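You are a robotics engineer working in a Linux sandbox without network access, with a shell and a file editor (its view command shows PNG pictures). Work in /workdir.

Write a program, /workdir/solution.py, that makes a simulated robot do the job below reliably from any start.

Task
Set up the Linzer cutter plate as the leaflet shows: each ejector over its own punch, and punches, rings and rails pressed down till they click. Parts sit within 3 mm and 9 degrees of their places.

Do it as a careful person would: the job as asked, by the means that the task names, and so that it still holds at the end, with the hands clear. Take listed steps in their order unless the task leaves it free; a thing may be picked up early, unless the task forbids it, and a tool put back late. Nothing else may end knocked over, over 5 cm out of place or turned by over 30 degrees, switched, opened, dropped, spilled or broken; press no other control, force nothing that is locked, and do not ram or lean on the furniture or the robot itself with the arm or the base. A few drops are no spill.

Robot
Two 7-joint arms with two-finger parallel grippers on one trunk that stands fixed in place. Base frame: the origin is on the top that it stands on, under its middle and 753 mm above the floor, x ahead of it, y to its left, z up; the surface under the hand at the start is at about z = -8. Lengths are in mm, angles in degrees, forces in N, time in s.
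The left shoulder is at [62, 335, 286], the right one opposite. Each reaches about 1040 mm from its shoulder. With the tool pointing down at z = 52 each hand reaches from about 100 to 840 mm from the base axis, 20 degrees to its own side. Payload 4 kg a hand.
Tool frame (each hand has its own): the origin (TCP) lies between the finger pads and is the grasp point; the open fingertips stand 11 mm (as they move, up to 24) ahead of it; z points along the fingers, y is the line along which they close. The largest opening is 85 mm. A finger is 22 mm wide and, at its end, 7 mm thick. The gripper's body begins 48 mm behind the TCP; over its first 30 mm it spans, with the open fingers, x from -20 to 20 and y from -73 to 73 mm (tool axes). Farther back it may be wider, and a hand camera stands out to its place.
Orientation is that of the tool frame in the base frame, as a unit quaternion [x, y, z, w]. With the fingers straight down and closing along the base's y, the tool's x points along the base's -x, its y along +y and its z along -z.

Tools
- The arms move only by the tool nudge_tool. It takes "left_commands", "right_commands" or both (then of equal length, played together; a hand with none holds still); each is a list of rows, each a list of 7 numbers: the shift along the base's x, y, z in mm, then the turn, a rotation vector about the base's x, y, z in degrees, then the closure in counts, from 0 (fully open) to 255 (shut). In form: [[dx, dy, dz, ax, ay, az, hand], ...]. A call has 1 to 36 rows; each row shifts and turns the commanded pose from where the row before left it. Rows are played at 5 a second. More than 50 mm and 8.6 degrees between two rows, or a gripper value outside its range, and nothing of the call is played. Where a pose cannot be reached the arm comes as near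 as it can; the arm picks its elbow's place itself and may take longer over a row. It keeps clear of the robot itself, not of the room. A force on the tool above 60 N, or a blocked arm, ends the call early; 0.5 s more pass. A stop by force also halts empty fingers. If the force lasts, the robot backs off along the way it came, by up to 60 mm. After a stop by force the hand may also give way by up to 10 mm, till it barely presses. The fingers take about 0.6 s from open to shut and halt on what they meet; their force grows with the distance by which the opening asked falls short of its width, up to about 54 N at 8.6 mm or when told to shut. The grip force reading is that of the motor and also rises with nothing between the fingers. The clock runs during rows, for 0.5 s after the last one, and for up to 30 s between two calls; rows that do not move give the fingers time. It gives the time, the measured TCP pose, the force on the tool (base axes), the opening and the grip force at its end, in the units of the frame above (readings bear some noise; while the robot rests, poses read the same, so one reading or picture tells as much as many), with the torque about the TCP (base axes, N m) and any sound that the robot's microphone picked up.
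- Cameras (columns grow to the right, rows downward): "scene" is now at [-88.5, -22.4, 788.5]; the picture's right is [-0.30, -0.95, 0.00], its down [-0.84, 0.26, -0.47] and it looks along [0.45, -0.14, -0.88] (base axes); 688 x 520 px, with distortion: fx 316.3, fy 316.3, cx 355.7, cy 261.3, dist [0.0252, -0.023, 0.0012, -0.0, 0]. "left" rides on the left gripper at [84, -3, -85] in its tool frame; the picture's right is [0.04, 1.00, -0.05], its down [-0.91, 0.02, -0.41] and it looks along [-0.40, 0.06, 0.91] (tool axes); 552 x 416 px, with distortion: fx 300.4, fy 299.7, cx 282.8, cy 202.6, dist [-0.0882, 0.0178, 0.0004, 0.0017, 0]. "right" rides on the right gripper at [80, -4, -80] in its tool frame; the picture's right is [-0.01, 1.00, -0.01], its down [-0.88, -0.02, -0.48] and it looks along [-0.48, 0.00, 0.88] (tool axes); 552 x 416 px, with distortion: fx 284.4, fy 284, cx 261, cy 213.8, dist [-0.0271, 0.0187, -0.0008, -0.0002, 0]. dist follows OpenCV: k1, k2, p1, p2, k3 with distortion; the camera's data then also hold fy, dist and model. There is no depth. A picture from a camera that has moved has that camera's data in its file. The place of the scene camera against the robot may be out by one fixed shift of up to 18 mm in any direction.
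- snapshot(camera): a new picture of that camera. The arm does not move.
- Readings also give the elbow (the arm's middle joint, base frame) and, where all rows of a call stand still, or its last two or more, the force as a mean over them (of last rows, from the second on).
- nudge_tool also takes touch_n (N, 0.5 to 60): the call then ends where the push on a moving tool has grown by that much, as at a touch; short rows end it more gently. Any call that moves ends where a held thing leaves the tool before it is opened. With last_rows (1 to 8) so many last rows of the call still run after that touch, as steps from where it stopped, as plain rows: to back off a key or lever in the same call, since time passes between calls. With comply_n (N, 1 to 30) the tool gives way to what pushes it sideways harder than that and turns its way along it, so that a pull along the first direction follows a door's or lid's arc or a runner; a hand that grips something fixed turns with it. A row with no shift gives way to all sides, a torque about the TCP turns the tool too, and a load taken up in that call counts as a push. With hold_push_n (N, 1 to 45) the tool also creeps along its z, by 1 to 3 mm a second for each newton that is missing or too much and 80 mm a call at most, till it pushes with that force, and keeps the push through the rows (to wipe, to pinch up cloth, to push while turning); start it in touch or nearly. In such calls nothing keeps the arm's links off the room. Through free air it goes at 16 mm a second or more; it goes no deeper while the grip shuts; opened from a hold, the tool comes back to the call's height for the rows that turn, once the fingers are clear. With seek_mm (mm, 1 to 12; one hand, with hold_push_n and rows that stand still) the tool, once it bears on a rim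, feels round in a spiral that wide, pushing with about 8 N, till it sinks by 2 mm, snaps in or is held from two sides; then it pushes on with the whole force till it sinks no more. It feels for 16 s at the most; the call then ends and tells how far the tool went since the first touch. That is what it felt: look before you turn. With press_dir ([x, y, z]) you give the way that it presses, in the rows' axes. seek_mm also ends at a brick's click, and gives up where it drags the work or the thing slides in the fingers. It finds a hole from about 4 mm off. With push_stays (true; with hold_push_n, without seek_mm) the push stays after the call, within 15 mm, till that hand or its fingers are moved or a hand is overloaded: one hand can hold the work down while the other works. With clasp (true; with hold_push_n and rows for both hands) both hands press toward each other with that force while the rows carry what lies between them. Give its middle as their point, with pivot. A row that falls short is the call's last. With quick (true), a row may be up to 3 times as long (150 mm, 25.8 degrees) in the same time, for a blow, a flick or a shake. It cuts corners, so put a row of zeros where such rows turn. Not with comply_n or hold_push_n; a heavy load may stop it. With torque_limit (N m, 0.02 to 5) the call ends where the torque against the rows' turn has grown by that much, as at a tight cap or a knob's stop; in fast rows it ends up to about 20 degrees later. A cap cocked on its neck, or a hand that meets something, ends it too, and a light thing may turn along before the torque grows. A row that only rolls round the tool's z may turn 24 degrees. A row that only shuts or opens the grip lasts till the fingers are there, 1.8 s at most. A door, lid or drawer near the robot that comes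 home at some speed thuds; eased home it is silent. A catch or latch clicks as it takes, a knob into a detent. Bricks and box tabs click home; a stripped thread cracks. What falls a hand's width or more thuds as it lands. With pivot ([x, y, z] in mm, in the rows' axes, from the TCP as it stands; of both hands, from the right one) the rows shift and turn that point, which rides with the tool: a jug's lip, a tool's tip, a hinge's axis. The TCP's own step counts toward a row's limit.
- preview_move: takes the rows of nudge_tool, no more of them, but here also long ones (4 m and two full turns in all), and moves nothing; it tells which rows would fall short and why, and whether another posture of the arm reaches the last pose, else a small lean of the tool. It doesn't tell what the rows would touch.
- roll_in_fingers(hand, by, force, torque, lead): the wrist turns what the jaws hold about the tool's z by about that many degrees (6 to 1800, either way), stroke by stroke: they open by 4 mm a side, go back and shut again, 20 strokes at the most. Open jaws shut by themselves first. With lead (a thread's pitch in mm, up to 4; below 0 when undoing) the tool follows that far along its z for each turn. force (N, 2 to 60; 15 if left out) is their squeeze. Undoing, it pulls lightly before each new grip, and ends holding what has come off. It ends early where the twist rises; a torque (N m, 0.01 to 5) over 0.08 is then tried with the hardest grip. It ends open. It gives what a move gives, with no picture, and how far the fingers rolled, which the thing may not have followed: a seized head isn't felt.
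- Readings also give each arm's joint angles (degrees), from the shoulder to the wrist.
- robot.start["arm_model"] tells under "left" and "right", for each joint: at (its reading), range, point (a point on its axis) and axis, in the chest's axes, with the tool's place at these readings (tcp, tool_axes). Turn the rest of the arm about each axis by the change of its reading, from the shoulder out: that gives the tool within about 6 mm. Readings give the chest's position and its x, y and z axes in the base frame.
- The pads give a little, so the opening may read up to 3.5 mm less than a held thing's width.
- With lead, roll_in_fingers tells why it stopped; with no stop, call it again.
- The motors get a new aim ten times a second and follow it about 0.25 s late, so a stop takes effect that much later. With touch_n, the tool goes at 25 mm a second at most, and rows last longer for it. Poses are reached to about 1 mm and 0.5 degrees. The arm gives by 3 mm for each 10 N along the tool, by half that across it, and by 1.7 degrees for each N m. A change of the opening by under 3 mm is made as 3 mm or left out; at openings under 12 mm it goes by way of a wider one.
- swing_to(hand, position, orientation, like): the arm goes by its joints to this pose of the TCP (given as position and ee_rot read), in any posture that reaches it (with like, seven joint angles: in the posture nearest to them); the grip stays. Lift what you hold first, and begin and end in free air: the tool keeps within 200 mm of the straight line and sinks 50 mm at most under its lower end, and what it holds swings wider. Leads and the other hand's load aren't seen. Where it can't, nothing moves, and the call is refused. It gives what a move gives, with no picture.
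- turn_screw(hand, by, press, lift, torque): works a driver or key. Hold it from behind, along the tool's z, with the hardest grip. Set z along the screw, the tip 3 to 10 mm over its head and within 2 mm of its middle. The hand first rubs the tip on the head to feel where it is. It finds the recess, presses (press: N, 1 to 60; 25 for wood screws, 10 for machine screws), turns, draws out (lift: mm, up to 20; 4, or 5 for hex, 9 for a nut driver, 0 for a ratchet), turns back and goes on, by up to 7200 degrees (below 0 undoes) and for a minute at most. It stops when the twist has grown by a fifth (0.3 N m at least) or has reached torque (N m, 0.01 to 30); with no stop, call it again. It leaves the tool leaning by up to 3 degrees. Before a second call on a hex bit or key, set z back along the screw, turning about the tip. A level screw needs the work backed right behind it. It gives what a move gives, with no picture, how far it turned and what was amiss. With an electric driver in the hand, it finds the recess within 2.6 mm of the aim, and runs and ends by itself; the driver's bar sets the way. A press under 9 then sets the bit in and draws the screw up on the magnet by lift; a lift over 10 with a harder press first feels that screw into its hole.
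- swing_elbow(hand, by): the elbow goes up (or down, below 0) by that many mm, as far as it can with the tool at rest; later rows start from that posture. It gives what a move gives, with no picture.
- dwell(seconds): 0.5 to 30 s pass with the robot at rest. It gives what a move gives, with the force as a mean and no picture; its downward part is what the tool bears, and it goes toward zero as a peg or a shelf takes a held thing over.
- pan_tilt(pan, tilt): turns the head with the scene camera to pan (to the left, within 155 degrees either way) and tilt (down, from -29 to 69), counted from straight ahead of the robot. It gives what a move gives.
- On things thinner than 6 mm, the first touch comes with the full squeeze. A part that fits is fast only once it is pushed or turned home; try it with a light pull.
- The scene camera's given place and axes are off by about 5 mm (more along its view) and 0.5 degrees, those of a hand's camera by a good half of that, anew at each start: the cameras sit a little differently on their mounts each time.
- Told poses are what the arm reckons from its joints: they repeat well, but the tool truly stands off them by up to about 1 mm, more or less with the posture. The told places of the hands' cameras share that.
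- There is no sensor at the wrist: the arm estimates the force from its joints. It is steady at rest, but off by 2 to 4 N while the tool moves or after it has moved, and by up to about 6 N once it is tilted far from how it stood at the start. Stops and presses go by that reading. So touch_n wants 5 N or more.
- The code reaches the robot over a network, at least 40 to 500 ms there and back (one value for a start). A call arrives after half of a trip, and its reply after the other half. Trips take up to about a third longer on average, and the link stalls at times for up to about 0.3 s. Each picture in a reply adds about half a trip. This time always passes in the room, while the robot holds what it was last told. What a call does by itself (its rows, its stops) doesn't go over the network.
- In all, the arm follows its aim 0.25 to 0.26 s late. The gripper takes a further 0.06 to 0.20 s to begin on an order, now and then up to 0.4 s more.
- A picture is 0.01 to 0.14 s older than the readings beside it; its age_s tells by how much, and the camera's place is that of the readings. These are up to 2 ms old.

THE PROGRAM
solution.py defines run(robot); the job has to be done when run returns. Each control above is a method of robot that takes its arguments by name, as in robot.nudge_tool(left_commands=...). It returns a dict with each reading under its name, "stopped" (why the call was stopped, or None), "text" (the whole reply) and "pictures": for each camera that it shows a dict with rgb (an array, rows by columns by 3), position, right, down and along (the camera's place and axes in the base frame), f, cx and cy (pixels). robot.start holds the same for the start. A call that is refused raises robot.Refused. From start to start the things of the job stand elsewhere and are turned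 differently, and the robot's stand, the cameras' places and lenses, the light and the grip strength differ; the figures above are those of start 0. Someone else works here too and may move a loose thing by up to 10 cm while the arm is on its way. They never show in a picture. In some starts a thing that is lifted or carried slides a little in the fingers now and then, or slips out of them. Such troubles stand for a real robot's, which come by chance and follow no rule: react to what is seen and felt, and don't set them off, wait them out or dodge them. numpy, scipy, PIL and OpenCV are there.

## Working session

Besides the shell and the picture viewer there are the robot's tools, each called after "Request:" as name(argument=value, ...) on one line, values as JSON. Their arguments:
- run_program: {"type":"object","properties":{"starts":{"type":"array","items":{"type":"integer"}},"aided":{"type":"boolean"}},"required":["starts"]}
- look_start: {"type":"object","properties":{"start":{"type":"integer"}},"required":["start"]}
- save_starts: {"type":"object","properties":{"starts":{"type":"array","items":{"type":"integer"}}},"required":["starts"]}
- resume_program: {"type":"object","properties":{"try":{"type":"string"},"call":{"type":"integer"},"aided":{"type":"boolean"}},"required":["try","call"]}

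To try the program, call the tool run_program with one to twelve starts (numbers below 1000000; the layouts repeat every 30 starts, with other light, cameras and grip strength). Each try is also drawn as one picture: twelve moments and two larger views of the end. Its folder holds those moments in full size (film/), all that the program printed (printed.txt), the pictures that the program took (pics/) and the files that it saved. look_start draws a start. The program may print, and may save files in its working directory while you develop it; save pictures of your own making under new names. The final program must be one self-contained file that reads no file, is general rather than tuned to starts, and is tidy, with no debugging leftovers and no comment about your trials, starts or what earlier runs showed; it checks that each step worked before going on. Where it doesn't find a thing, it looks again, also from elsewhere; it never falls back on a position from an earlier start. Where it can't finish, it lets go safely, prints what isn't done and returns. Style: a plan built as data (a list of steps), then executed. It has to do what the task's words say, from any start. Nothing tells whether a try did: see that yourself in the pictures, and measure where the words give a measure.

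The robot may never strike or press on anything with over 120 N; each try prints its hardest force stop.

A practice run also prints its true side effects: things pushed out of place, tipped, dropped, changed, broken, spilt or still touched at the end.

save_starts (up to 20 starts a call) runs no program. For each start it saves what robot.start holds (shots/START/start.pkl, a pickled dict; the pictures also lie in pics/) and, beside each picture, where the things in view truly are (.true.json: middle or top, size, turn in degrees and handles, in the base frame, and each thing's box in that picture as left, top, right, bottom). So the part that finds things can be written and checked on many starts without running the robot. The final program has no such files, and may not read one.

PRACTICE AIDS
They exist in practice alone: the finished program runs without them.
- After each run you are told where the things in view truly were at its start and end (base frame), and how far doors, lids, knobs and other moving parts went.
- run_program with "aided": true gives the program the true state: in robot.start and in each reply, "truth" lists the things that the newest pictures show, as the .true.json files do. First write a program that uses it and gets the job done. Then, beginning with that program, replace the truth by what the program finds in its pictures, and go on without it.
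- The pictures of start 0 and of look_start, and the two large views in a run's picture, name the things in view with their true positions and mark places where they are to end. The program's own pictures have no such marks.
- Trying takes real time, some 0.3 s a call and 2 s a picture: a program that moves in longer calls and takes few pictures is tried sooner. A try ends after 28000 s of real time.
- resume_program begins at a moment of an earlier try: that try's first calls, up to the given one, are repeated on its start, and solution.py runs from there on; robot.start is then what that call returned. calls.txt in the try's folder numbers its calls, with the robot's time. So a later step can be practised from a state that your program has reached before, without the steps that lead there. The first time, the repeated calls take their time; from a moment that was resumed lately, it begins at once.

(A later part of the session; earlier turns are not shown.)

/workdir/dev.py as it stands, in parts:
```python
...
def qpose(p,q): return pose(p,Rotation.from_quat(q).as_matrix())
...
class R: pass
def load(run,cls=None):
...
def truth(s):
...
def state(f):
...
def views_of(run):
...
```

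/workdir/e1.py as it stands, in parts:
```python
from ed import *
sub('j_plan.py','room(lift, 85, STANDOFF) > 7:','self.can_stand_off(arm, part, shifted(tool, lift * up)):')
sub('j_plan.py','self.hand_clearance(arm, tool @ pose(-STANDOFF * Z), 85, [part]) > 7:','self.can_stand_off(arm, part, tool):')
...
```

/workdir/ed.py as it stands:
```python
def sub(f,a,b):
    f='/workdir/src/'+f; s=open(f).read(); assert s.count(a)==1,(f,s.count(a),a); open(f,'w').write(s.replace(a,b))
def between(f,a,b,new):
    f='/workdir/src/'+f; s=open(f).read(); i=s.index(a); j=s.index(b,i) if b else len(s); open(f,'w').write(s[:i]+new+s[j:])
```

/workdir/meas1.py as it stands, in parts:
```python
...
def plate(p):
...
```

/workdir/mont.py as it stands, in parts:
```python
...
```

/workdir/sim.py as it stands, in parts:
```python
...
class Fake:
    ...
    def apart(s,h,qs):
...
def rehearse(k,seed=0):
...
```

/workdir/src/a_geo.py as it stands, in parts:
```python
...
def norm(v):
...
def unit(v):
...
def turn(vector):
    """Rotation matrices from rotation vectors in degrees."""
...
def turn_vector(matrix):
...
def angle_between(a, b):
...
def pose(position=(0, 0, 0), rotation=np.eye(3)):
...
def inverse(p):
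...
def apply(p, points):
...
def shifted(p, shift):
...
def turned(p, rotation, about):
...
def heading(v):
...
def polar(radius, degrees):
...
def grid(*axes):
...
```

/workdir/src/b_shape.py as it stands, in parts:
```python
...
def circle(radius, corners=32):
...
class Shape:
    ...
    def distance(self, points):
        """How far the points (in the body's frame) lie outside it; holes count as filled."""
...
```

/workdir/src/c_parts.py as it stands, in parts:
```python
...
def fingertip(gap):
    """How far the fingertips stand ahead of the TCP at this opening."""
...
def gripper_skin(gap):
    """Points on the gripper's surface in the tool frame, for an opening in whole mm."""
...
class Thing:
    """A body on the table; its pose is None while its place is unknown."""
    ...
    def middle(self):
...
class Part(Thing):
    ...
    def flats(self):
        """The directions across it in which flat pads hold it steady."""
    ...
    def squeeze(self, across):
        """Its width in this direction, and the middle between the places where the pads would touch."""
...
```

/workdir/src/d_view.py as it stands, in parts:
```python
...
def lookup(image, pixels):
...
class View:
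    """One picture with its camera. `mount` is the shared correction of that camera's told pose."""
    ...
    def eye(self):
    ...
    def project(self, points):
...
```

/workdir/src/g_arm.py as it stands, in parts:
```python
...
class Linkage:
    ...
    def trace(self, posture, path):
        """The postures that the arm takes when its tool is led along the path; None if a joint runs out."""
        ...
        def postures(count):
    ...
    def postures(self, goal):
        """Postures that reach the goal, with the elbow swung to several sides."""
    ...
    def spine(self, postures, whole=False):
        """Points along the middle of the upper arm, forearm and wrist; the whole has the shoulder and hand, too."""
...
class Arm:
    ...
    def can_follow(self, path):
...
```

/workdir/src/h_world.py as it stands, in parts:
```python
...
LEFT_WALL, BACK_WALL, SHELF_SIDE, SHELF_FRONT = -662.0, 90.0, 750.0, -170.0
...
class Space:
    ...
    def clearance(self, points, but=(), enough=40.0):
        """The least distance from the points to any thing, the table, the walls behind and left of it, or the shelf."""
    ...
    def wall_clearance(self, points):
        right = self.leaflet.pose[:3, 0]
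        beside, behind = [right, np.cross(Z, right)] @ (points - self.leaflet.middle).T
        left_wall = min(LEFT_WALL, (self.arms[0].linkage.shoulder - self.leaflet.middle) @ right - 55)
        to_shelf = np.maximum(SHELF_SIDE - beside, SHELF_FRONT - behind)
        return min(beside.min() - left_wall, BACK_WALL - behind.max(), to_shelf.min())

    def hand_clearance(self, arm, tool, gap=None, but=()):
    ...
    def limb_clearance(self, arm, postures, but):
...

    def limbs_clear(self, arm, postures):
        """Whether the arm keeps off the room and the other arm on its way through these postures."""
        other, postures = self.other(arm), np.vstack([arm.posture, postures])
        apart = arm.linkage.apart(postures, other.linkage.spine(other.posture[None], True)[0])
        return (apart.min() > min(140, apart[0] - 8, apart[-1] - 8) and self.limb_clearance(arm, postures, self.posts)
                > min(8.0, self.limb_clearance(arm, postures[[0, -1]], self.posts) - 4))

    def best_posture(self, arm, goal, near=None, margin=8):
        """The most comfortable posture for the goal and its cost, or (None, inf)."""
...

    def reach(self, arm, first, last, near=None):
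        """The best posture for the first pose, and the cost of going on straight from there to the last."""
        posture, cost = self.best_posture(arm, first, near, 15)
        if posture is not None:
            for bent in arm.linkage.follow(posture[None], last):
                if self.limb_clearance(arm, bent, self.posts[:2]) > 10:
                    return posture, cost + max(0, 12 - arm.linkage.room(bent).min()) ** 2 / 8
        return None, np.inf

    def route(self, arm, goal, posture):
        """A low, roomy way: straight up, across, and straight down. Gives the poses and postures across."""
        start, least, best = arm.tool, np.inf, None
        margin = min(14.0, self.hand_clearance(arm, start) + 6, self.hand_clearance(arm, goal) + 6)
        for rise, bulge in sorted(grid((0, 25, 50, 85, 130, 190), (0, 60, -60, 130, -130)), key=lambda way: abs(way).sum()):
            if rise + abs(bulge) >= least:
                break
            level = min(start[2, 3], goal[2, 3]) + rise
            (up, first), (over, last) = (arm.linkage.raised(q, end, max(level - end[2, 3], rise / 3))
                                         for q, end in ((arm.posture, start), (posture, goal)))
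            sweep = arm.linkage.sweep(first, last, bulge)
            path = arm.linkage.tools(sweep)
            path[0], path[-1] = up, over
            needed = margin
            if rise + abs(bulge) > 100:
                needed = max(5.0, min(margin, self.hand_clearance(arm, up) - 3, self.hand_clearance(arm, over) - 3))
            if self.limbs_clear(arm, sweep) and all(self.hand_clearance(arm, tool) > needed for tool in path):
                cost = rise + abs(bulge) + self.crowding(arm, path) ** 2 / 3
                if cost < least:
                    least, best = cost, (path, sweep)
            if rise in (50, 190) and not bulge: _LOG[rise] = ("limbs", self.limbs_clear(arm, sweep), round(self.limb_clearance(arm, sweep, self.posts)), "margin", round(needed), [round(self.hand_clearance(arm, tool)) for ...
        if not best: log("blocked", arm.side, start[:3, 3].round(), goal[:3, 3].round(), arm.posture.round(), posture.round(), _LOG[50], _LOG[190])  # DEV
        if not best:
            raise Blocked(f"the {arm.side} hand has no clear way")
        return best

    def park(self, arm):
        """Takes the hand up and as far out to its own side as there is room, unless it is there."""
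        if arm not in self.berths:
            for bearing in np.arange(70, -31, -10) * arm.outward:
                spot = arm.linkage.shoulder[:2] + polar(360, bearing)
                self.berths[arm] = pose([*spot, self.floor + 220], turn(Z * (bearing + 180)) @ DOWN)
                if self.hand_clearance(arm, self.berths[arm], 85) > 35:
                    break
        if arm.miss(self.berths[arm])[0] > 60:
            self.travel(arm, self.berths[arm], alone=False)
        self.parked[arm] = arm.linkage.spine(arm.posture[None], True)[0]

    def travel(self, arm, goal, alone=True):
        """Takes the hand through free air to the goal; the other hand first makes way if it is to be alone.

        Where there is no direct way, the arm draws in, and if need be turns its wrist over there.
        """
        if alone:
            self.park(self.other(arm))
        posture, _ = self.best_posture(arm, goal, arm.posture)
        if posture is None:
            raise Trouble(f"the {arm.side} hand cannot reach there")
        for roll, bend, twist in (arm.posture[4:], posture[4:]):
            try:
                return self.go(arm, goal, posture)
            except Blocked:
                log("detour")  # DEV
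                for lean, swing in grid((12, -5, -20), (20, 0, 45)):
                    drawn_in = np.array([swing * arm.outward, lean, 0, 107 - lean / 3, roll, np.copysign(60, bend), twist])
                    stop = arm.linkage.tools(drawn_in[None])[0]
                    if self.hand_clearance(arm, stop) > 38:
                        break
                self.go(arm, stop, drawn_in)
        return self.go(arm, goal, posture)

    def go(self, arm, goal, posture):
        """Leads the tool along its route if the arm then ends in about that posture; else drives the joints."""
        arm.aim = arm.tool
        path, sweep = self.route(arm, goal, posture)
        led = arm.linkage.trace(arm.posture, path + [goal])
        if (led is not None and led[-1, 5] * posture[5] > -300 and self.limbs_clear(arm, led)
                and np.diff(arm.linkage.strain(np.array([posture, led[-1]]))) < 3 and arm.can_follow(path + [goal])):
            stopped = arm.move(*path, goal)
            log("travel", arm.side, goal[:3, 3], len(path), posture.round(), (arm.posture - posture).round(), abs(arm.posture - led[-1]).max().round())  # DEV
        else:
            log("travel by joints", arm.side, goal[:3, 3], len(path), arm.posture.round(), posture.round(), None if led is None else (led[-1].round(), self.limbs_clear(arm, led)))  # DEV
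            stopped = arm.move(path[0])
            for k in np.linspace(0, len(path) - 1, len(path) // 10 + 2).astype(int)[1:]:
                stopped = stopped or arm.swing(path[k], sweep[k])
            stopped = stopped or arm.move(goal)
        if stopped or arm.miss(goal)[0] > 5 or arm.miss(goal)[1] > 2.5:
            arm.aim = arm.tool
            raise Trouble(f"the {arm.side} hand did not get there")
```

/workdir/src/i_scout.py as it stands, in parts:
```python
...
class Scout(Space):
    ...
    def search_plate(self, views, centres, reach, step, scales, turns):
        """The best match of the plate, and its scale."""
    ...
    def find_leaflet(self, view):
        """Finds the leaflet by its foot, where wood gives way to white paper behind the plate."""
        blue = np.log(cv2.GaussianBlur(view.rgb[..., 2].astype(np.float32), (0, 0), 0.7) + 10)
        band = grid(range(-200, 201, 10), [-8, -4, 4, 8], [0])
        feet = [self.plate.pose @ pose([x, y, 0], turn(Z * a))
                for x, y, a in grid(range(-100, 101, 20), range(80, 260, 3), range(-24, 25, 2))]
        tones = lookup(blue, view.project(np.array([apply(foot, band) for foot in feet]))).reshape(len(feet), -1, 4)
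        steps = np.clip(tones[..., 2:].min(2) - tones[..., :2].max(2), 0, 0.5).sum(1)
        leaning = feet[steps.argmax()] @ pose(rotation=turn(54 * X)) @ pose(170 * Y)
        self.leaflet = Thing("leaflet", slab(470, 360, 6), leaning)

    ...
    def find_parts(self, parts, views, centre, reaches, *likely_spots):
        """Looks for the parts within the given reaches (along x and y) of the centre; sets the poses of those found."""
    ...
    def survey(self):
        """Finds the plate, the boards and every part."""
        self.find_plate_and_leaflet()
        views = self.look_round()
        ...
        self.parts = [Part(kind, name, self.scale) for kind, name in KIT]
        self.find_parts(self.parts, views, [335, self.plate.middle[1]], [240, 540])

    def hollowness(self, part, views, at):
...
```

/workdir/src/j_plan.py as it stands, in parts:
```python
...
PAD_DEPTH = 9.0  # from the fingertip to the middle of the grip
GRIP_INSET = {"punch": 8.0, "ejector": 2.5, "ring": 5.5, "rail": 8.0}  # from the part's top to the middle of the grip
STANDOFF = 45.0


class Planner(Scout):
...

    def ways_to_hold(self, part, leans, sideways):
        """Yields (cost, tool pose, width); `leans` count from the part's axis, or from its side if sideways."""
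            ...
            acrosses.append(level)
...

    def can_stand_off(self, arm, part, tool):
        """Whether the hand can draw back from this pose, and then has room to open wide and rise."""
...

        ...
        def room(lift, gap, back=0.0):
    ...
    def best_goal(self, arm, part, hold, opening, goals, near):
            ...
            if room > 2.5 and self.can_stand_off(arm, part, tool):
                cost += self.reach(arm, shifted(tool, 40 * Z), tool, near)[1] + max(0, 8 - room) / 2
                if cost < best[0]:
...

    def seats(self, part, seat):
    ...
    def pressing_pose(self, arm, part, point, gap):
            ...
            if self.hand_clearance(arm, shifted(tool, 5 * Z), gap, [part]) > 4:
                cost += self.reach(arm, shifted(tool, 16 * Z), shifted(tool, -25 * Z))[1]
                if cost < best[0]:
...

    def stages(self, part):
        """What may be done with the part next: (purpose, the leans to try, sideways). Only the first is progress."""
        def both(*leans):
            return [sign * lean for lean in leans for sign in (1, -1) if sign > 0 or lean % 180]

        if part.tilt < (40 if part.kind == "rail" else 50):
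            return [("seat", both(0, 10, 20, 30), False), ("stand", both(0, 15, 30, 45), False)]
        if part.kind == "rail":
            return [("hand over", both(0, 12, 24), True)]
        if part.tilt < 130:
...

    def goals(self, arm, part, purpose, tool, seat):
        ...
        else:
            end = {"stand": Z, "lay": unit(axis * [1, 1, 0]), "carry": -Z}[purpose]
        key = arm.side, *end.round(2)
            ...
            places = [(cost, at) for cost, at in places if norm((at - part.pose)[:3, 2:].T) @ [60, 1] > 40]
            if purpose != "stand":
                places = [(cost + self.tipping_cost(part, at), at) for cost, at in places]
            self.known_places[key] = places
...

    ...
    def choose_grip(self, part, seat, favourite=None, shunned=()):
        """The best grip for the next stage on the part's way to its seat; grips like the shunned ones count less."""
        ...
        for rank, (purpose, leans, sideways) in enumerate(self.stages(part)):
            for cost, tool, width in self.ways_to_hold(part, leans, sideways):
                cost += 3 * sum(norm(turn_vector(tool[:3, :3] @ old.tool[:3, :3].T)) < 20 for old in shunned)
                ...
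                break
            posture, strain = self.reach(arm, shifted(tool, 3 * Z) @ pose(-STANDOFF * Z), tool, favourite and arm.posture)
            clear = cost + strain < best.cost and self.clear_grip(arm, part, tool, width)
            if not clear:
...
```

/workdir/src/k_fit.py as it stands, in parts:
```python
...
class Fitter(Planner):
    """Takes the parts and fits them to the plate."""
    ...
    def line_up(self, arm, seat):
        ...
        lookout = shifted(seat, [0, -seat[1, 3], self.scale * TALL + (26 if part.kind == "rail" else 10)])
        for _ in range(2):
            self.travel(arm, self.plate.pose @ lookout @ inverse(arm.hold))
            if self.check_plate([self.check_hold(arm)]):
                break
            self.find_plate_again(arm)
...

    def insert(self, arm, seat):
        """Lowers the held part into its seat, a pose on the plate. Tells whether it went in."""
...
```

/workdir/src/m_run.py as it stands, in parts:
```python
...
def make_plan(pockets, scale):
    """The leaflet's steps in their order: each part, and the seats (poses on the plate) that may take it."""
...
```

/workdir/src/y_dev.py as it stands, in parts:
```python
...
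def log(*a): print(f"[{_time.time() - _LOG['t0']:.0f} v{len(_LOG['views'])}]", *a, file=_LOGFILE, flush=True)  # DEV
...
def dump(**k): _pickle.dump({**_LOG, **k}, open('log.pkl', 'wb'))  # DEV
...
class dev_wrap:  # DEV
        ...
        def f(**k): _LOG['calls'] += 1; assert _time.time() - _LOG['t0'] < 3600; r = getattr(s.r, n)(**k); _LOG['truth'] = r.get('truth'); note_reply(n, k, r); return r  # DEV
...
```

```bash
cd /workdir && ls shots | wc -l; cat > /tmp/s.py <<'E'
exec(open('/workdir/dev.py').read())
out=[]
for k in sorted(map(int,os.listdir('shots'))):
    r=R(); r.start=pickle.load(open(f'/workdir/shots/{k}/start.pkl','rb')); w=Fitter(r)
    N={t['name']:t for t in truth(k)}; p=N['cutter plate']; l=N['cutter plate leaflet']
    view=View(r.start['pictures']['scene'],np.eye(4))
    m=w.search_plate([view],[p['centre'][:2]],30,5,(0.93,1.0,1.07),range(-110,-70,5))
    w.plate=Thing('plate',m.shape,m.pose); w.find_leaflet(view)
    rt=polar(1,l['yaw']); re=w.leaflet.pose[:2,0]
    pts=np.array([[0,450],[450,450]])
    print(k,round(l['size'][0]),round(l['size'][1]),'yaw',round(heading(re)-l['yaw'],1),'wall err',((pts-w.leaflet.middle[:2])@re-(pts-l['centre'][:2])@rt).round(),'shoulder',round((np.array([62,335])-l['centre'][:2])@rt), 'plate',round((np.array(p['centre'][:2])-l['centre'][:2])@rt),end=' | ' if k%2==0 else '\n')
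E
python3 /tmp/s.py
```

```text
40
0 421 193 yaw 0.5 wall err [-24. -20.] shoulder -540 plate 1 | 1 430 197 yaw -0.5 wall err [ 2. -2.] shoulder -355 plate -2
2 390 179 yaw 0.2 wall err [5. 6.] shoulder -252 plate 41 | 3 419 192 yaw 0.0 wall err [-10. -10.] shoulder -277 plate 21
4 402 184 yaw -0.5 wall err [-0. -4.] shoulder -352 plate 1 | 5 407 186 yaw -0.1 wall err [-18. -19.] shoulder -257 plate 12
6 439 201 yaw -1.4 wall err [61. 50.] shoulder -235 plate 9 | 7 402 184 yaw 1.0 wall err [-14.  -6.] shoulder -509 plate -32
8 388 178 yaw 0.5 wall err [3. 7.] shoulder -660 plate -31 | 9 402 184 yaw -0.6 wall err [26. 22.] shoulder -309 plate -18
10 396 181 yaw 0.9 wall err [11. 18.] shoulder -243 plate 14 | 11 439 201 yaw 0.5 wall err [19. 23.] shoulder -298 plate 1
12 413 189 yaw -0.7 wall err [6. 0.] shoulder -370 plate 24 | 13 398 183 yaw -0.6 wall err [31. 26.] shoulder -238 plate 12
14 439 201 yaw 0.8 wall err [-9. -3.] shoulder -403 plate -20 | 15 433 198 yaw -0.6 wall err [34. 30.] shoulder -406 plate -1
16 431 198 yaw -0.5 wall err [15. 11.] shoulder -226 plate 33 | 17 434 199 yaw -0.3 wall err [22. 19.] shoulder -326 plate -1
18 439 201 yaw -0.6 wall err [23. 18.] shoulder -575 plate 30 | 19 439 201 yaw 0.5 wall err [ 6. 10.] shoulder -333 plate -16
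20 430 197 yaw 0.7 wall err [-10.  -5.] shoulder -244 plate 2 | 21 439 201 yaw -0.6 wall err [25. 20.] shoulder -462 plate -2
22 435 199 yaw 0.8 wall err [0. 7.] shoulder -216 plate 21 | 23 424 194 yaw -0.2 wall err [ -9. -10.] shoulder -296 plate 0
24 396 181 yaw 0.2 wall err [-2. -1.] shoulder -467 plate 1 | 25 419 192 yaw -0.5 wall err [7. 3.] shoulder -353 plate 6
26 419 192 yaw -1.0 wall err [11.  3.] shoulder -295 plate 18 | 27 439 201 yaw -0.5 wall err [33. 29.] shoulder -610 plate -2
28 425 195 yaw -0.4 wall err [10.  7.] shoulder -299 plate -8 | 29 407 187 yaw -0.3 wall err [-18. -20.] shoulder -604 plate 26
30 421 193 yaw 0.6 wall err [-7. -3.] shoulder -540 plate 1 | 31 430 197 yaw -0.7 wall err [ 4. -1.] shoulder -355 plate -2
32 390 179 yaw 0.6 wall err [-4.  1.] shoulder -252 plate 41 | 33 419 192 yaw -0.9 wall err [20. 13.] shoulder -277 plate 21
34 402 184 yaw 0.2 wall err [-0.  1.] shoulder -352 plate 1 | 35 407 186 yaw 0.1 wall err [-20. -19.] shoulder -257 plate 12
36 439 201 yaw -1.3 wall err [36. 27.] shoulder -235 plate 9 | 37 402 184 yaw 1.2 wall err [-28. -18.] shoulder -509 plate -32
38 388 178 yaw 0.8 wall err [-13.  -6.] shoulder -660 plate -31 | 39 402 184 yaw -0.8 wall err [ 6. -0.] shoulder -309 plate -18
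```

```bash
cd /workdir && cp -r src /tmp/src_v2 && cat > /tmp/e.py <<'E'
import sys; sys.path.insert(0,'/workdir')
from ed import *
sub('h_world.py','''        return (apart.min() > min(140, apart[0] - 8, apart[-1] - 8) and self.limb_clearance(arm, postures, self.posts)
                > min(8.0, self.limb_clearance(arm, postures[[0, -1]], self.posts) - 4))
''','''        first, last, least = (self.limb_clearance(arm, some, self.posts) for some in (postures[0], postures[-1], postures))
        return apart.min() > min(140, apart[0] - 8, apart[-1] - 8) and least > min(4.0, first - 4) and last > at_end
''')
sub('h_world.py','''    def limbs_clear(self, arm, postures):
''','''    def limbs_clear(self, arm, postures, at_end=4.0):
''')
sub('h_world.py','''self.limbs_clear(arm, led)
''','''self.limbs_clear(arm, led, 15)
''')
sub('h_world.py','''        right = self.leaflet.pose[:3, 0]
''','''        """The left shoulder may stand close to the wall, so the margin to that wall tapers toward it."""
        right, shoulder = self.leaflet.pose[:3, 0], self.arms[0].linkage.shoulder
''')
sub('h_world.py','''        left_wall = min(LEFT_WALL, (self.arms[0].linkage.shoulder - self.leaflet.middle) @ right - 55)
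''','''        left_wall = np.minimum(LEFT_WALL, (shoulder - self.leaflet.middle) @ right - 66 + 0.15 * norm(points - shoulder))
''')
sub('h_world.py','''beside.min() - left_wall,''','''(beside - left_wall).min(),''')
sub('h_world.py','''                if self.hand_clearance(arm, self.berths[arm], 85) > 35:
''','''                if (self.hand_clearance(arm, self.berths[arm], 85) > 35
                        and self.best_posture(arm, self.berths[arm], margin=20)[1] < 3):
''')
sub('h_world.py','''grid((12, -5, -20), (20, 0, 45))''','''grid((12, -5, -20, 25), (20, 0, 45, -20, -45))''')
sub('h_world.py','''                    if self.hand_clearance(arm, stop) > 38:
''','''                    if self.hand_clearance(arm, stop) > 38 and self.limb_clearance(arm, drawn_in, self.posts) > 15:
''')
# second survey pass
sub('i_scout.py','''        self.find_parts(self.parts, views, [335, self.plate.middle[1]], [240, 540])
''','''        for _ in range(2):
            missing = [part for part in self.parts if part.pose is None]
            self.find_parts(missing, views, [335, self.plate.middle[1]], [240, 540])
''')
sub('i_scout.py','''        """Finds the plate, the boards and every part."""''','''        """Finds the plate, the boards and every part. One that lies close by another may show only in a second pass."""''')
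# wedged rail
between('j_plan.py','    def ways_to_hold','    def can_stand_off','''    def ways_to_hold(self, part, purpose, leans, sideways):
        """Yields (cost, tool pose, width); `leans` count from the part's axis, or from its side if sideways."""
        acrosses = [Z] if sideways else part.flats()
        level = unit(np.cross(part.pose[2, :3], Z))
        if 50 < part.tilt < 130 and not sideways:
            acrosses.append(level)
        for across in acrosses:
            width, middle = part.squeeze(across)
            base, stations = (np.cross(level, Z) if sideways else -Z), (0,)
            if part.kind == "rail":
                base = -Y * np.sign(part.pose[2, 1]) if sideways else -Z
                stations = RAIL_STATIONS.get(purpose, (0, -25, 25, -60, 60, -95, 95))
            for lean, station, rise, sign in grid(leans, stations, (0, 7) if purpose == "free" else (0,), (1, -1)):
                ahead = turn(across * lean) @ base
                point = middle + station * X - Z * ahead[2] * (middle[2] - GRIP_INSET[part.kind])
                axes = np.transpose([np.cross(sign * across, ahead), sign * across, ahead])
                tool = part.pose @ pose(point - ahead * (fingertip(width) - PAD_DEPTH + rise), axes)
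                slope = abs(90 - angle_between(tool[:3, 1], Z))
                if angle_between(tool[:3, 2], -Z) < 72 and slope < 46:
                    habit = abs(abs(lean) - leans[0]) / 6 + abs(abs(station) - abs(stations[0])) / 8
                    yield habit + slope / 3 + rise, tool, width

''')
sub('j_plan.py','''STANDOFF = 45.0
''','''RAIL_STATIONS = {"seat": (0, -25, 25), "hand over": (-68, 68, -88, 88, -35, 35)}  # grips along a rail, the best first
STANDOFF = 45.0
''')
sub('j_plan.py','''[("hand over", both(0, 12, 24), True)]''','''[("hand over", both(0, 12, 24), True), ("free", both(0), True)]''')
sub('j_plan.py','''        """What may be done with the part next: (purpose, the leans to try, sideways). Only the first is progress."""
''','''        """What may be done with the part next: (purpose, the leans to try, sideways). Only the first is progress.

        To free a rail is to take it out of a tight place, if need be by what stands above a board beside it.
        """
''')
sub('j_plan.py','''{"stand": Z, "lay": unit(axis * [1, 1, 0]), "carry": -Z}[purpose]''','''{"stand": Z, "carry": -Z}.get(purpose, unit(axis * [1, 1, 0]))''')
sub('j_plan.py','''            if purpose != "stand":
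''','''            if purpose in ("lay", "carry"):
''')
sub('j_plan.py','''self.ways_to_hold(part, leans, sideways)''','''self.ways_to_hold(part, purpose, leans, sideways)''')
E
python3 /tmp/e.py && cat > /tmp/s.py <<'E'
exec(open('/workdir/dev.py').read())
w=state('030_start681/state0107.pkl')
part=[p for p in w.parts if p.kind=='rail' and not p.seated][0]
seat=make_plan(w.pockets,w.scale)[-1].seats[1]; p0=part.pose
for dy,roll,dz in ((0,0,0),(0,3,0),(3,3,0),(5,3,-1),(-3,3,0),(-5,3,0),(0,6,-1),(0,3,1)):
    part.pose=p0; part.pose=shifted(turned(p0,turn(p0[:3,0]*roll),part.middle),[0,dy,dz]); t=time.time()
    try: g=w.choose_grip(part,seat); print(dy,roll,dz,'tips',apply(g.tool,gripper_skin(round(g.width)))[:,2].min().round(1),'station',apply(inverse(part.pose),g.tool[:3,3])[0].round(), None if g.goal is None else turn_vector(g.goal[:3,:3]@part.pose[:3,:3].T),round(time.time()-t))
    except Trouble as e: print(dy,roll,dz,e)
w=state('031_start618/state00[45]*.pkl'); vs,L=views_of('031_start618')
t=time.time(); w.find_parts([p for p in w.parts if p.pose is None],[vs[k] for k in range(14)],[335, w.plate.middle[1]], [240, 540]); print(time.time()-t)
E
python3 /tmp/s.py
```

```text
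[1 v0] grip rail tilt 87 free right cost 25.3 w 27.5 open 36.5 z [-0.01 -0.06 -1.  ] x [ 1.    0.04 -0.01] goal [ 349. -493.   12.]
0 0 0 tips 3.5 station -0.0 [3.18 0.14 0.  ] 1
[3 v0] grip rail tilt 90 free right cost 21.5 w 27.5 open 41.5 z [-0.01 -0.   -1.  ] x [ 1.    0.04 -0.01] goal [ 349. -493.   12.]
0 3 0 tips 3.8 station -0.0 [ 0.18  0.01 -0.  ] 1
[4 v0] grip rail tilt 90 free right cost 21.6 w 27.5 open 41.5 z [-0.01 -0.   -1.  ] x [ 1.    0.04 -0.01] goal [ 349. -493.   12.]
3 3 0 tips 4.1 station -0.0 [ 0.18  0.01 -0.  ] 1
[5 v0] grip rail tilt 90 free right cost 21.9 w 27.5 open 41.5 z [-0.01 -0.   -1.  ] x [ 1.    0.04 -0.01] goal [ 349. -493.   12.]
5 3 -1 tips 4.1 station -0.0 [ 0.18  0.01 -0.  ] 1
[7 v0] grip rail tilt 90 free right cost 21.2 w 27.5 open 41.5 z [-0.01 -0.   -1.  ] x [ 1.    0.04 -0.01] goal [ 349. -493.   12.]
-3 3 0 tips 2.7 station -0.0 [ 0.18  0.01 -0.  ] 1
[7 v0] grip rail tilt 90 hand over right cost 8.3 w 27.5 open 33.0 z [-0.01 -0.   -1.  ] x [ 1.    0.04 -0.01] goal None
-5 3 0 tips -4.6 station -68.0 None 1
[8 v0] grip rail tilt 93 free right cost 22.4 w 27.5 open 41.5 z [-0.01  0.05 -1.  ] x [ 1.    0.04 -0.01] goal [ 349. -493.   12.]
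0 6 -1 tips 1.7 station -0.0 [-2.81 -0.12  0.  ] 1
[10 v0] grip rail tilt 90 free right cost 21.3 w 27.5 open 41.5 z [-0.01 -0.   -1.  ] x [ 1.    0.04 -0.01] goal [ 349. -493.   12.]
0 3 1 tips 4.1 station -0.0 [ 0.18  0.01 -0.  ] 1
[14 v0] assign ring [ 253. -455.   20.] 0.67 3.1 [(0.28, 1.3)]
4.478000640869141
```

```bash
cd /workdir && (for k in $(seq 0 29); do echo $k; done | xargs -P2 -n1 sh -c 'timeout 400 python3 sim.py $0 2>&1 | tail -1' | sort -n | sed 's/short 0 //;s/done 11 //' | cut -c1-200) > /tmp/after.txt; cat /tmp/after.txt
```

```text
0 24s rows 2122 swings 9 detours 0 lee [44. 44.] limb -21 l let_go mast -18 carries 16 {}
1 29s rows 2537 swings 43 detours 1 lee [40. 40.] limb 18 r put_down mast -2 carries 20 {}
2 27s rows 2296 swings 5 detours 1 lee [35. 46.] limb -7 r let_go mast -42 carries 18 {}
3 30s rows 2398 swings 23 detours 0 lee [46. 47.] limb 16 r put_down mast -61 carries 19 {}
4 24s rows 2004 swings 19 detours 1 lee [40. 43.] limb 22 l _press mast -1 carries 17 {}
5 27s rows 2273 swings 12 detours 0 lee [23. 45.] limb 22 l _press mast 6 carries 19 {}
6 30s rows 2572 swings 11 detours 1 lee [20. 43.] limb 22 l _press mast -23 carries 20 {}
7 34s rows 1954 swings 26 detours 0 lee [21. 40.] limb 22 l _press mast -32 carries 17 {}
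8 39s rows 2004 swings 35 detours 0 lee [19. 49.] limb 16 l watch mast -20 carries 18 {}
9 21s rows 2280 swings 10 detours 0 lee [28. 36.] limb 18 l let_go mast -58 carries 19 {}
10 23s rows 2473 swings 20 detours 0 lee [39. 42.] limb 22 l _press mast 28 carries 20 {}
11 27s rows 1957 swings 20 detours 2 lee [27. 43.] limb 22 l _press mast -44 carries 16 {}
12 27s rows 1981 swings 12 detours 0 lee [39. 39.] limb 8 l let_go mast -26 carries 16 {}
13 23s rows 2036 swings 21 detours 0 lee [29. 40.] limb 17 l put_down mast -48 carries 16 {}
14 30s rows 2464 swings 24 detours 0 lee [23. 23.] limb 9 l watch mast -79 carries 21 {}
15 30s rows 2092 swings 26 detours 0 lee [33. 41.] limb 17 l put_down mast -17 carries 17 {}
16 24s rows 2180 swings 13 detours 2 lee [43. 43.] limb 16 l put_down mast 33 carries 18 {}
17 27s rows 2244 swings 24 detours 1 lee [34. 38.] limb 9 r let_go mast 8 carries 19 {}
18 23s rows 2128 swings 16 detours 0 lee [41. 41.] limb 18 l let_go mast -10 carries 18 {}
19 27s rows 2074 swings 22 detours 0 lee [41. 41.] limb 10 r put_down mast -114 carries 16 {}
20 27s rows 2413 swings 17 detours 1 lee [45. 49.] limb 0 r let_go mast -105 carries 18 {}
21 37s rows 2422 swings 15 detours 0 lee [16. 39.] limb -8 r let_go mast -47 carries 21 {}
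22 32s rows 2306 swings 12 detours 0 lee [28. 54.] limb 22 l _press mast -19 carries 18 {}
23 33s rows 2270 swings 14 detours 2 lee [17. 29.] limb 22 l _press mast 0 carries 19 {'left hand has no clear way': 1}
24 26s rows 2240 swings 11 detours 1 lee [16. 29.] limb 18 l put_down mast -62 carries 17 {}
25 30s rows 2055 swings 11 detours 0 lee [25. 38.] limb 22 l _press mast -40 carries 17 {}
26 27s rows 2257 swings 16 detours 0 lee [21. 45.] limb 18 l watch mast -10 carries 18 {}
27 26s rows 1977 swings 22 detours 0 lee [42. 42.] limb 17 l line_up mast -30 carries 17 {}
28 32s rows 2457 swings 17 detours 0 lee [30. 43.] limb 18 l put_down mast -3 carries 20 {}
29 26s rows 2156 swings 14 detours 0 lee [43. 43.] limb 17 l park mast -19 carries 18 {}
```

```bash
cd /workdir && cat > /tmp/s2.py <<'E'
__name__='x'
exec(open('/workdir/sim.py').read())
old=Fake.limb
def limb(s,h,q):
    old(s,h,q)
    w=s.w
    if w.leaflet is None: return
    arm=w.arms[h=='right']; c=w.limb_clearance(arm,q,w.posts)
    if c<-3:
        P=arm.linkage.spine(np.atleast_2d(q)).reshape(-1,3); d=[w.clearance(p[None],w.posts,70) for p in P]; i=np.argmin(d)
        print(h,round(c),i,P[i].round(),'wall',round(w.wall_clearance(P[i:i+1])),'leaflet',w.leaflet.shape.distance(apply(inverse(w.leaflet.pose),P[i:i+1])).round(),[f.name for f in __import__('traceback').extract_stack()[-8:-5]])
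Fake.limb=limb
for k in sys.argv[1:]: rehearse(int(k))
E
python3 /tmp/s2.py 0 2 & python3 /tmp/s2.py 21; wait
```

```text
0 done 11 25s rows 2122 swings 9 detours 0 short 0 lee [44. 44.] limb -21 l let_go mast -18 carries 16 {}
21 done 11 39s rows 2422 swings 15 detours 0 short 0 lee [16. 39.] limb -8 r let_go mast -47 carries 21 {}
2 done 11 27s rows 2296 swings 5 detours 1 short 0 lee [35. 46.] limb -7 r let_go mast -42 carries 18 {}
```

```bash
cd /workdir && sed -i 's/\[-8:-5\]\])/[-8:-5]],file=sys.stderr)/' /tmp/s2.py; python3 /tmp/s2.py 0 2 & python3 /tmp/s2.py 21; wait
```

```text
0 done 11 27s rows 2122 swings 9 detours 0 short 0 lee [44. 44.] limb -21 l let_go mast -18 carries 16 {}
21 done 11 41s rows 2422 swings 15 detours 0 short 0 lee [16. 39.] limb -8 r let_go mast -47 carries 21 {}
2 done 11 26s rows 2296 swings 5 detours 1 short 0 lee [35. 46.] limb -7 r let_go mast -42 carries 18 {}left -4 1 [435. 432. 446.] wall 44 leaflet [383.] ['advance', 'put_down', 'let_go']
left -12 1 [431. 440. 451.] wall 36 leaflet [391.] ['advance', 'put_down', 'let_go']
left -21 1 [426. 448. 456.] wall 27 leaflet [400.] ['advance', 'put_down', 'let_go']
left -21 1 [426. 448. 456.] wall 27 leaflet [400.] ['fit_part', 'advance', 'put_down']
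left -21 1 [426. 448. 456.] wall 27 leaflet [400.] ['watch', 'travel', 'go']
right -5 3 [545.  72. 187.] wall 108 leaflet [43.] ['advance', 'put_down', 'let_go']
right -8 3 [553.  72. 192.] wall 100 leaflet [40.] ['advance', 'put_down', 'let_go']
right -8 3 [553.  72. 192.] wall 100 leaflet [40.] ['fit_part', 'advance', 'put_down']
right -8 3 [553.  72. 192.] wall 100 leaflet [40.] ['watch', 'travel', 'go']
right -6 3 [585.  77. 176.] wall 114 leaflet [42.] ['advance', 'put_down', 'let_go']
right -6 3 [585.  77. 176.] wall 114 leaflet [42.] ['fit_part', 'advance', 'put_down']
right -7 3 [587.  96. 176.] wall 114 leaflet [41.] ['advance', 'put_down', 'let_go']
right -7 3 [587.  96. 176.] wall 114 leaflet [41.] ['fit_part', 'advance', 'put_down']
```

```bash
cd /workdir && cat > /tmp/e.py <<'E'
import sys; sys.path.insert(0,'/workdir')
from ed import *
sub('h_world.py','''    def limbs_clear(self, arm, postures, at_end=4.0):
''','''    def limbs_clear(self, arm, postures):
''')
sub('h_world.py','''and last > at_end
''','''and last > 4

    def as_good(self, arm, posture, planned):
        """Whether the posture is much like the planned one: as comfortable, and as far from the walls."""
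        pair = np.array([posture, planned])
        strains, rooms = arm.linkage.strain(pair), [self.wall_clearance(spine) for spine in arm.linkage.spine(pair)]
        return posture[5] * planned[5] > -300 and strains[0] < strains[1] + 3 and rooms[0] > min(100, rooms[1] - 4)
''')
sub('h_world.py','''        if (led is not None and led[-1, 5] * posture[5] > -300 and self.limbs_clear(arm, led, 15)
                and np.diff(arm.linkage.strain(np.array([posture, led[-1]]))) < 3 and arm.can_follow(path + [goal])):
''','''        if (led is not None and self.as_good(arm, led[-1], posture) and self.limbs_clear(arm, led)
                and arm.can_follow(path + [goal])):
''')
between('h_world.py','    def reach(','    def route(','''    def reach(self, arm, path, near=None):
        """The best posture for the path's first pose, and the cost of going on straight from there through the others."""
        posture, cost = self.best_posture(arm, path[0], near, 15)
        bent = None if posture is None else arm.linkage.trace(posture, path[1:])
        if bent is None or self.limb_clearance(arm, bent, self.posts[:2]) < 10:
            return None, np.inf
        return posture, cost + max(0, 12 - arm.linkage.room(bent[1]).min()) ** 2 / 8

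''')
sub('j_plan.py','''self.reach(arm, shifted(tool, 40 * Z), tool, near)[1] + max(0, 8 - room) / 2''','''self.reach(arm, [shifted(tool, 40 * Z), tool, tool @ pose(-STANDOFF * Z)], near)[1]
                cost += max(0, 8 - room) / 2''')
sub('j_plan.py','''self.reach(arm, shifted(tool, 16 * Z), shifted(tool, -25 * Z))''','''self.reach(arm, [shifted(tool, 16 * Z), shifted(tool, -25 * Z)])''')
sub('j_plan.py','''            posture, strain = self.reach(arm, shifted(tool, 3 * Z) @ pose(-STANDOFF * Z), tool, favourite and arm.posture)
''','''            path = [shifted(tool, 3 * Z) @ pose(-STANDOFF * Z), tool, shifted(tool, 32 * Z)]
            posture, strain = self.reach(arm, path, favourite and arm.posture)
''')
E
python3 /tmp/e.py; grep -n "\.reach(" src/*.py | wc -l
cat > /tmp/s.py <<'E'
exec(open('/workdir/dev.py').read())
rows=[];ims=[]
for k in sorted(map(int,os.listdir('shots'))):
    r=R(); r.start=pickle.load(open(f'/workdir/shots/{k}/start.pkl','rb')); w=Fitter(r)
    N={t['name']:t for t in truth(k)}; p=N['cutter plate']; l=N['cutter plate leaflet']
    view=View(r.start['pictures']['scene'],np.eye(4))
    m=w.search_plate([view],[p['centre'][:2]],30,5,(0.93,1.0,1.07),range(-110,-70,5))
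    w.plate=Thing('plate',m.shape,m.pose); w.find_leaflet(view)
    foot=w.leaflet.pose@pose(-170*Y)@pose(rotation=turn(-54*X))
    rows.append((k,foot,view,l,m.pose))
    if k in (6,8,18,27,21,29):
        im=view.rgb[:,:,::-1].copy(); c=view.project(foot[:3,3]).round().astype(int)
        for q in view.project(apply(foot,grid(range(-200,201,50),[0],[0]))): cv2.circle(im,tuple(map(int,q.round())),1,(0,0,255),-1)
        ims.append(cv2.resize(cv2.warpAffine(im,np.float32([[1,0,130-c[0]],[0,1,110-c[1]]]),(260,170)),None,fx=2,fy=2))
pickle.dump([(k,f,l,p) for k,f,v,l,p in rows],open('/tmp/feet.pkl','wb'))
cv2.imwrite('v/a.png',np.vstack([np.hstack(ims[:3]),np.hstack(ims[3:])]))
E
python3 /tmp/s.py
```

```text
3
```

View /workdir/v/a.png

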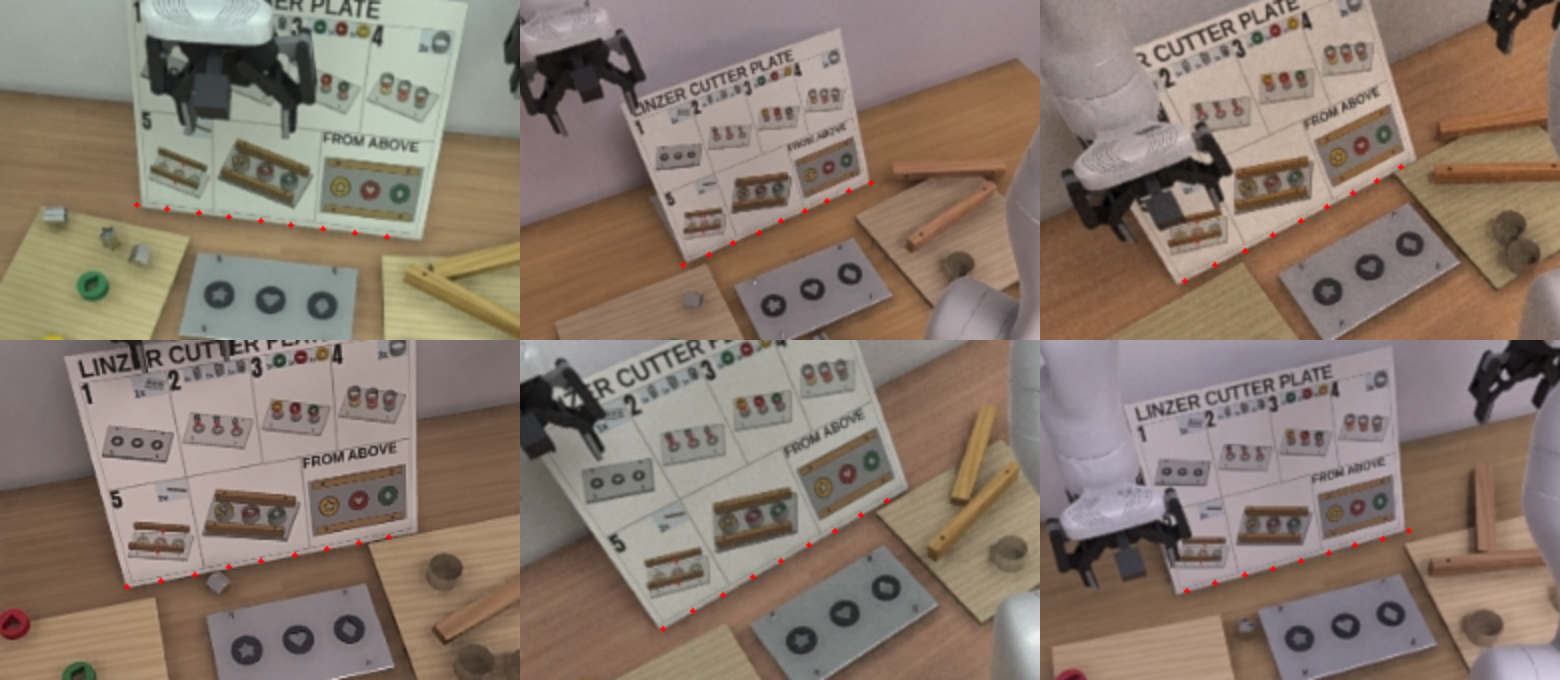

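```bash
cd /workdir && cat > /tmp/e.py <<'E'
import sys; sys.path.insert(0,'/workdir')
from ed import *
sub('i_scout.py','''        leaning = feet[steps.argmax()] @ pose(rotation=turn(54 * X)) @ pose(170 * Y)
''','''        foot, along = feet[steps.argmax()], np.arange(-270, 271, 3)
        margin = lookup(blue, view.project(apply(foot, grid(along, [4, 10, 16, 22], [0])))).reshape(-1, 4).max(1)
        middle = along[margin > np.median(margin) - 0.15].mean()
        leaning = foot @ pose(middle * X, turn(54 * X)) @ pose(170 * Y)
''')
E
python3 /tmp/e.py; cat > /tmp/s.py <<'E'
exec(open('/workdir/dev.py').read())
for k,f,l,p in pickle.load(open('/tmp/feet.pkl','rb')):
    r=R(); r.start=pickle.load(open(f'/workdir/shots/{k}/start.pkl','rb')); w=Fitter(r)
    view=View(r.start['pictures']['scene'],np.eye(4)); N={t['name']:t for t in truth(k)}; tp=N['cutter plate']
    w.plate=Thing('plate',None,p); w.find_leaflet(view)
    w.leaflet.pose=pose([*tp['centre'][:2],p[2,3]],turn(Z*tp['yaw']))@inverse(p)@w.leaflet.pose
    rt=polar(1,l['yaw']); re=w.leaflet.pose[:2,0]
    pts=np.array([[0,450],[450,450]])
    print(k,((pts-w.leaflet.middle[:2])@re-(pts-l['centre'][:2])@rt).round().astype(int),end=' | ')
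E
python3 /tmp/s.py
```

```text
0 [-7 -7] | 1 [-4 -4] | 2 [0 0] | 3 [1 1] | 4 [-2 -2] | 5 [-1 -1] | 6 [15  7] | 7 [-12  -4] | 8 [-17  -9] | 9 [14  6] | 10 [-6  2] | 11 [-2 -2] | 12 [8 0] | 13 [14  6] | 14 [-10  -2] | 15 [1 1] | 16 [4 4] | 17 [2 2] | 18 [-5 -5] | 19 [-7  1] | 20 [0 0] | 21 [0 0] | 22 [-8  0] | 23 [0 0] | 24 [-4 -4] | 25 [2 2] | 26 [8 0] | 27 [-2 -2] | 28 [3 3] | 29 [-6 -6] | 30 [-7 -7] | 31 [1 1] | 32 [2 2] | 33 [3 3] | 34 [-1 -1] | 35 [1 1] | 36 [14  6] | 37 [-13  -6] | 38 [-17  -9] | 39 [14  6] | 
```

```bash
cd /workdir && (for k in $(seq 0 29); do echo $k; done | xargs -P2 -n1 sh -c 'timeout 400 python3 sim.py $0 2>&1 | tail -1' | sort -n | sed 's/short 0 //;s/done 11 //;s/swings/sw/;s/detours/dt/;s/carries/c/' | cut -c1-200) > /tmp/after.txt; cat /tmp/after.txt
```

```text
0 26s rows 2090 sw 15 dt 0 lee [43. 43.] limb 19 l put_down mast 10 c 16 {}
1 31s rows 2537 sw 43 dt 1 lee [40. 40.] limb 18 r put_down mast -2 c 20 {}
2 29s rows 2303 sw 13 dt 1 lee [36. 46.] limb 10 r put_down mast -12 c 18 {}
3 32s rows 2398 sw 23 dt 0 lee [46. 47.] limb 16 r put_down mast -61 c 19 {}
4 25s rows 2004 sw 19 dt 1 lee [40. 43.] limb 22 l _press mast -1 c 17 {}
5 29s rows 2273 sw 12 dt 0 lee [23. 45.] limb 22 l _press mast 6 c 19 {}
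6 33s rows 2572 sw 11 dt 1 lee [20. 43.] limb 22 l _press mast -23 c 20 {}
7 37s rows 1954 sw 26 dt 0 lee [21. 40.] limb 22 l _press mast -32 c 17 {}
8 43s rows 1998 sw 36 dt 0 lee [19. 49.] limb 19 l park mast -20 c 18 {}
9 23s rows 2280 sw 10 dt 0 lee [28. 36.] limb 18 l let_go mast -58 c 19 {}
10 27s rows 2473 sw 20 dt 0 lee [39. 42.] limb 22 l _press mast 28 c 20 {}
11 32s rows 1957 sw 20 dt 2 lee [27. 43.] limb 22 l _press mast -44 c 16 {}
12 30s rows 1981 sw 12 dt 0 lee [39. 39.] limb 8 l let_go mast -26 c 16 {}
13 25s rows 2036 sw 21 dt 0 lee [29. 40.] limb 17 l put_down mast -48 c 16 {}
14 33s rows 2519 sw 13 dt 0 lee [23. 23.] limb 9 l watch mast -79 c 21 {}
15 33s rows 2092 sw 26 dt 0 lee [33. 41.] limb 17 l put_down mast -17 c 17 {}
16 26s rows 2180 sw 13 dt 2 lee [43. 43.] limb 16 l put_down mast 33 c 18 {}
17 31s rows 2321 sw 17 dt 1 lee [34. 39.] limb 15 r park mast 7 c 19 {}
18 26s rows 2128 sw 16 dt 0 lee [41. 41.] limb 18 l let_go mast -10 c 18 {}
19 31s rows 2074 sw 22 dt 0 lee [41. 41.] limb 10 r put_down mast -114 c 16 {}
20 32s rows 2413 sw 17 dt 1 lee [45. 49.] limb 0 r let_go mast -105 c 18 {}
21 44s rows 2462 sw 7 dt 0 lee [16. 39.] limb 10 r put_down mast -26 c 21 {}
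22 37s rows 2306 sw 12 dt 0 lee [28. 54.] limb 22 l _press mast -19 c 18 {}
23 38s rows 2270 sw 14 dt 2 lee [17. 29.] limb 22 l _press mast 0 c 19 {'left hand has no clear way': 1}
24 29s rows 2240 sw 11 dt 1 lee [16. 29.] limb 18 l put_down mast -62 c 17 {}
25 31s rows 2055 sw 11 dt 0 lee [25. 38.] limb 22 l _press mast -40 c 17 {}
26 28s rows 2257 sw 16 dt 0 lee [21. 45.] limb 18 l watch mast -10 c 18 {}
27 27s rows 1905 sw 31 dt 0 lee [42. 42.] limb 19 l put_down mast -30 c 17 {}
28 34s rows 2457 sw 17 dt 0 lee [30. 43.] limb 18 l put_down mast -3 c 20 {}
29 28s rows 2156 sw 14 dt 0 lee [43. 43.] limb 17 l park mast -19 c 18 {}
```

```bash
cd /workdir && grep -h "leant" runs/014_start1/log.txt | cut -c1-300 | head -3; grep -h "\] preview\|\] refused" runs/02*/log.txt runs/03*/log.txt | cut -c1-260 | sed 's/^[^]]*\] //' | head -12; grep -h "\] preview\|\] refused" runs/02*/log.txt runs/03*/log.txt | wc -l; cat > /tmp/s.py <<'E'
exec(open('/workdir/dev.py').read())
w=state('030_start681/state0107.pkl')
out=[]
for f in sorted(glob.glob('runs/02[3-8]*/log.pkl')+glob.glob('runs/03*/log.pkl')):
    L=pickle.load(open(f,'rb')); best=(999,)
    for a,b in zip(L['trace'],L['trace'][1:]):
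        for arm in w.arms:
            q0,q1=(np.array(t[arm.side+'_joint angles']) for t in (a,b))
            if abs(q0-q1).max()<3: continue
            if b['n']=='nudge_tool':
                aim=qpose(a[arm.side+'_position'],a[arm.side+'_ee_rot']); path=[]
                for r in b['k'][arm.side+'_commands']: aim=pose(aim[:3,3]+r[:3],turn(r[3:6])@aim[:3,:3]); path.append(aim)
                if norm(arm.linkage.spine(np.linspace(q0,q1,5))[...,:2]).min()>200: continue
                qs=arm.linkage.trace(q0,path)
                if qs is None: continue
            else: qs=np.linspace(q0,q1,10)
            P=arm.linkage.spine(qs).reshape(-1,3); i=norm(P[:,:2]).argmin(); best=min(best,(round(norm(P[i,:2])),*P[i].round()))
    print(f[5:-8],best,end=' | ')
E
python3 /tmp/s.py
```

```text
[264 v22]   reply left 26 {} 234.0 [441.1 218.4  64.7] F [ 1.4  1.9 -1.2] gap 22.4 ['the left upper arm leant on something, up to 152 N', 'hardest press of base, trunk or arm so far: 135 N', 'stops so far: 1', 'stopped in row 21 (left hand): the arm was blocked (upper arm on something outside); the 
[269 v22]   reply left 25 {} 238.5 [440.5 205.1 111.6] F [ 1.3  0.3 -1.8] gap 22.4 ['the left upper arm leant on something, up to 64 N', 'hardest press of base, trunk or arm so far: 135 N', 'stops so far: 2', 'stopped in row 2 (left hand): the arm was blocked (upper arm on something outside); the co
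[274 v22]   reply left 14 {} 243.4 [482.9 188.3  79.5] F [ 1.7  2.1 -1. ] gap 22.4 ['the left upper arm leant on something, up to 117 N', 'hardest press of base, trunk or arm so far: 135 N', 'stops so far: 3', 'stopped in row 7 (left hand): the arm was blocked (upper arm on something outside); the c
0Traceback (most recent call last):
  File "/tmp/s.py", line 6, in <module>
    for a,b in zip(L['trace'],L['trace'][1:]):
                   ~^^^^^^^^^
KeyError: 'trace'
```

```bash
cd /workdir && sed -i "s/best=(999,)/best=(999,); L.setdefault('trace',[])/" /tmp/s.py; python3 /tmp/s.py; echo; grep -h "\] preview\|\] refused" runs/*/log.txt | cut -c1-260 | sed 's/^[^]]*\] //' | head -8
```

```text
023_start165 (999,) | 023_start167 (999,) | 023_start169 (999,) | 023_start170 (999,) | 023_start173 (999,) | 023_start174 (999,) | 023_start175 (999,) | 023_start176 (999,) | 023_start178 (999,) | 023_start186 (999,) | 
preview left hand would fall short: row 19, 20 (row 19: joint 4, 6 at its end (1 is at the shoulder); short by 43.0 mm and 1.0 degrees; another posture of the arm reaches the last pose)
preview left hand would fall short: row 4, 5, 6, 7, 8, 9, 10, 11, 12, 13, 14, 15 (row 4: the arm would meet the other arm; short by 24.0 mm and 5.0 degrees; another posture of the arm reaches the last pose)
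preview right hand would fall short: row 23, 24 (row 23: the arm would meet the other arm; short by 1.0 mm and 4.0 degrees; no clear posture reaches the last pose from here; it does with the tool turned by [-
refused it found no way there; nothing moved
preview right hand would fall short: row 23, 24 (row 23: the arm would meet the other arm; short by 1.0 mm and 4.0 degrees; no clear posture reaches the last pose from here; it does with the tool turned by [-
refused it found no way there; nothing moved
preview left hand would fall short: row 6, 7, 8, 9, 10, 11, 12, 13, 14, 15, 20, 21, 22, 23, 24, 25, 26, 27 (row 6: the arm would meet the other arm; short by 9.0 mm and 8.0 degrees; another posture of the arm
preview left hand would fall short: row 4 (row 4: the arm would meet the other arm; short by 11.0 mm and 0.0 degrees; another posture of the arm reaches the last pose)Traceback (most recent call last):
  File "/tmp/s.py", line 8, in <module>
    q0,q1=(np.array(t[arm.side+'_joint angles']) for t in (a,b))
    ^^^^^
  File "/tmp/s.py", line 8, in <genexpr>
    q0,q1=(np.array(t[arm.side+'_joint angles']) for t in (a,b))
                    ~^^^^^^^^^^^^^^^^^^^^^^^^^^
KeyError: 'left_joint angles'
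```

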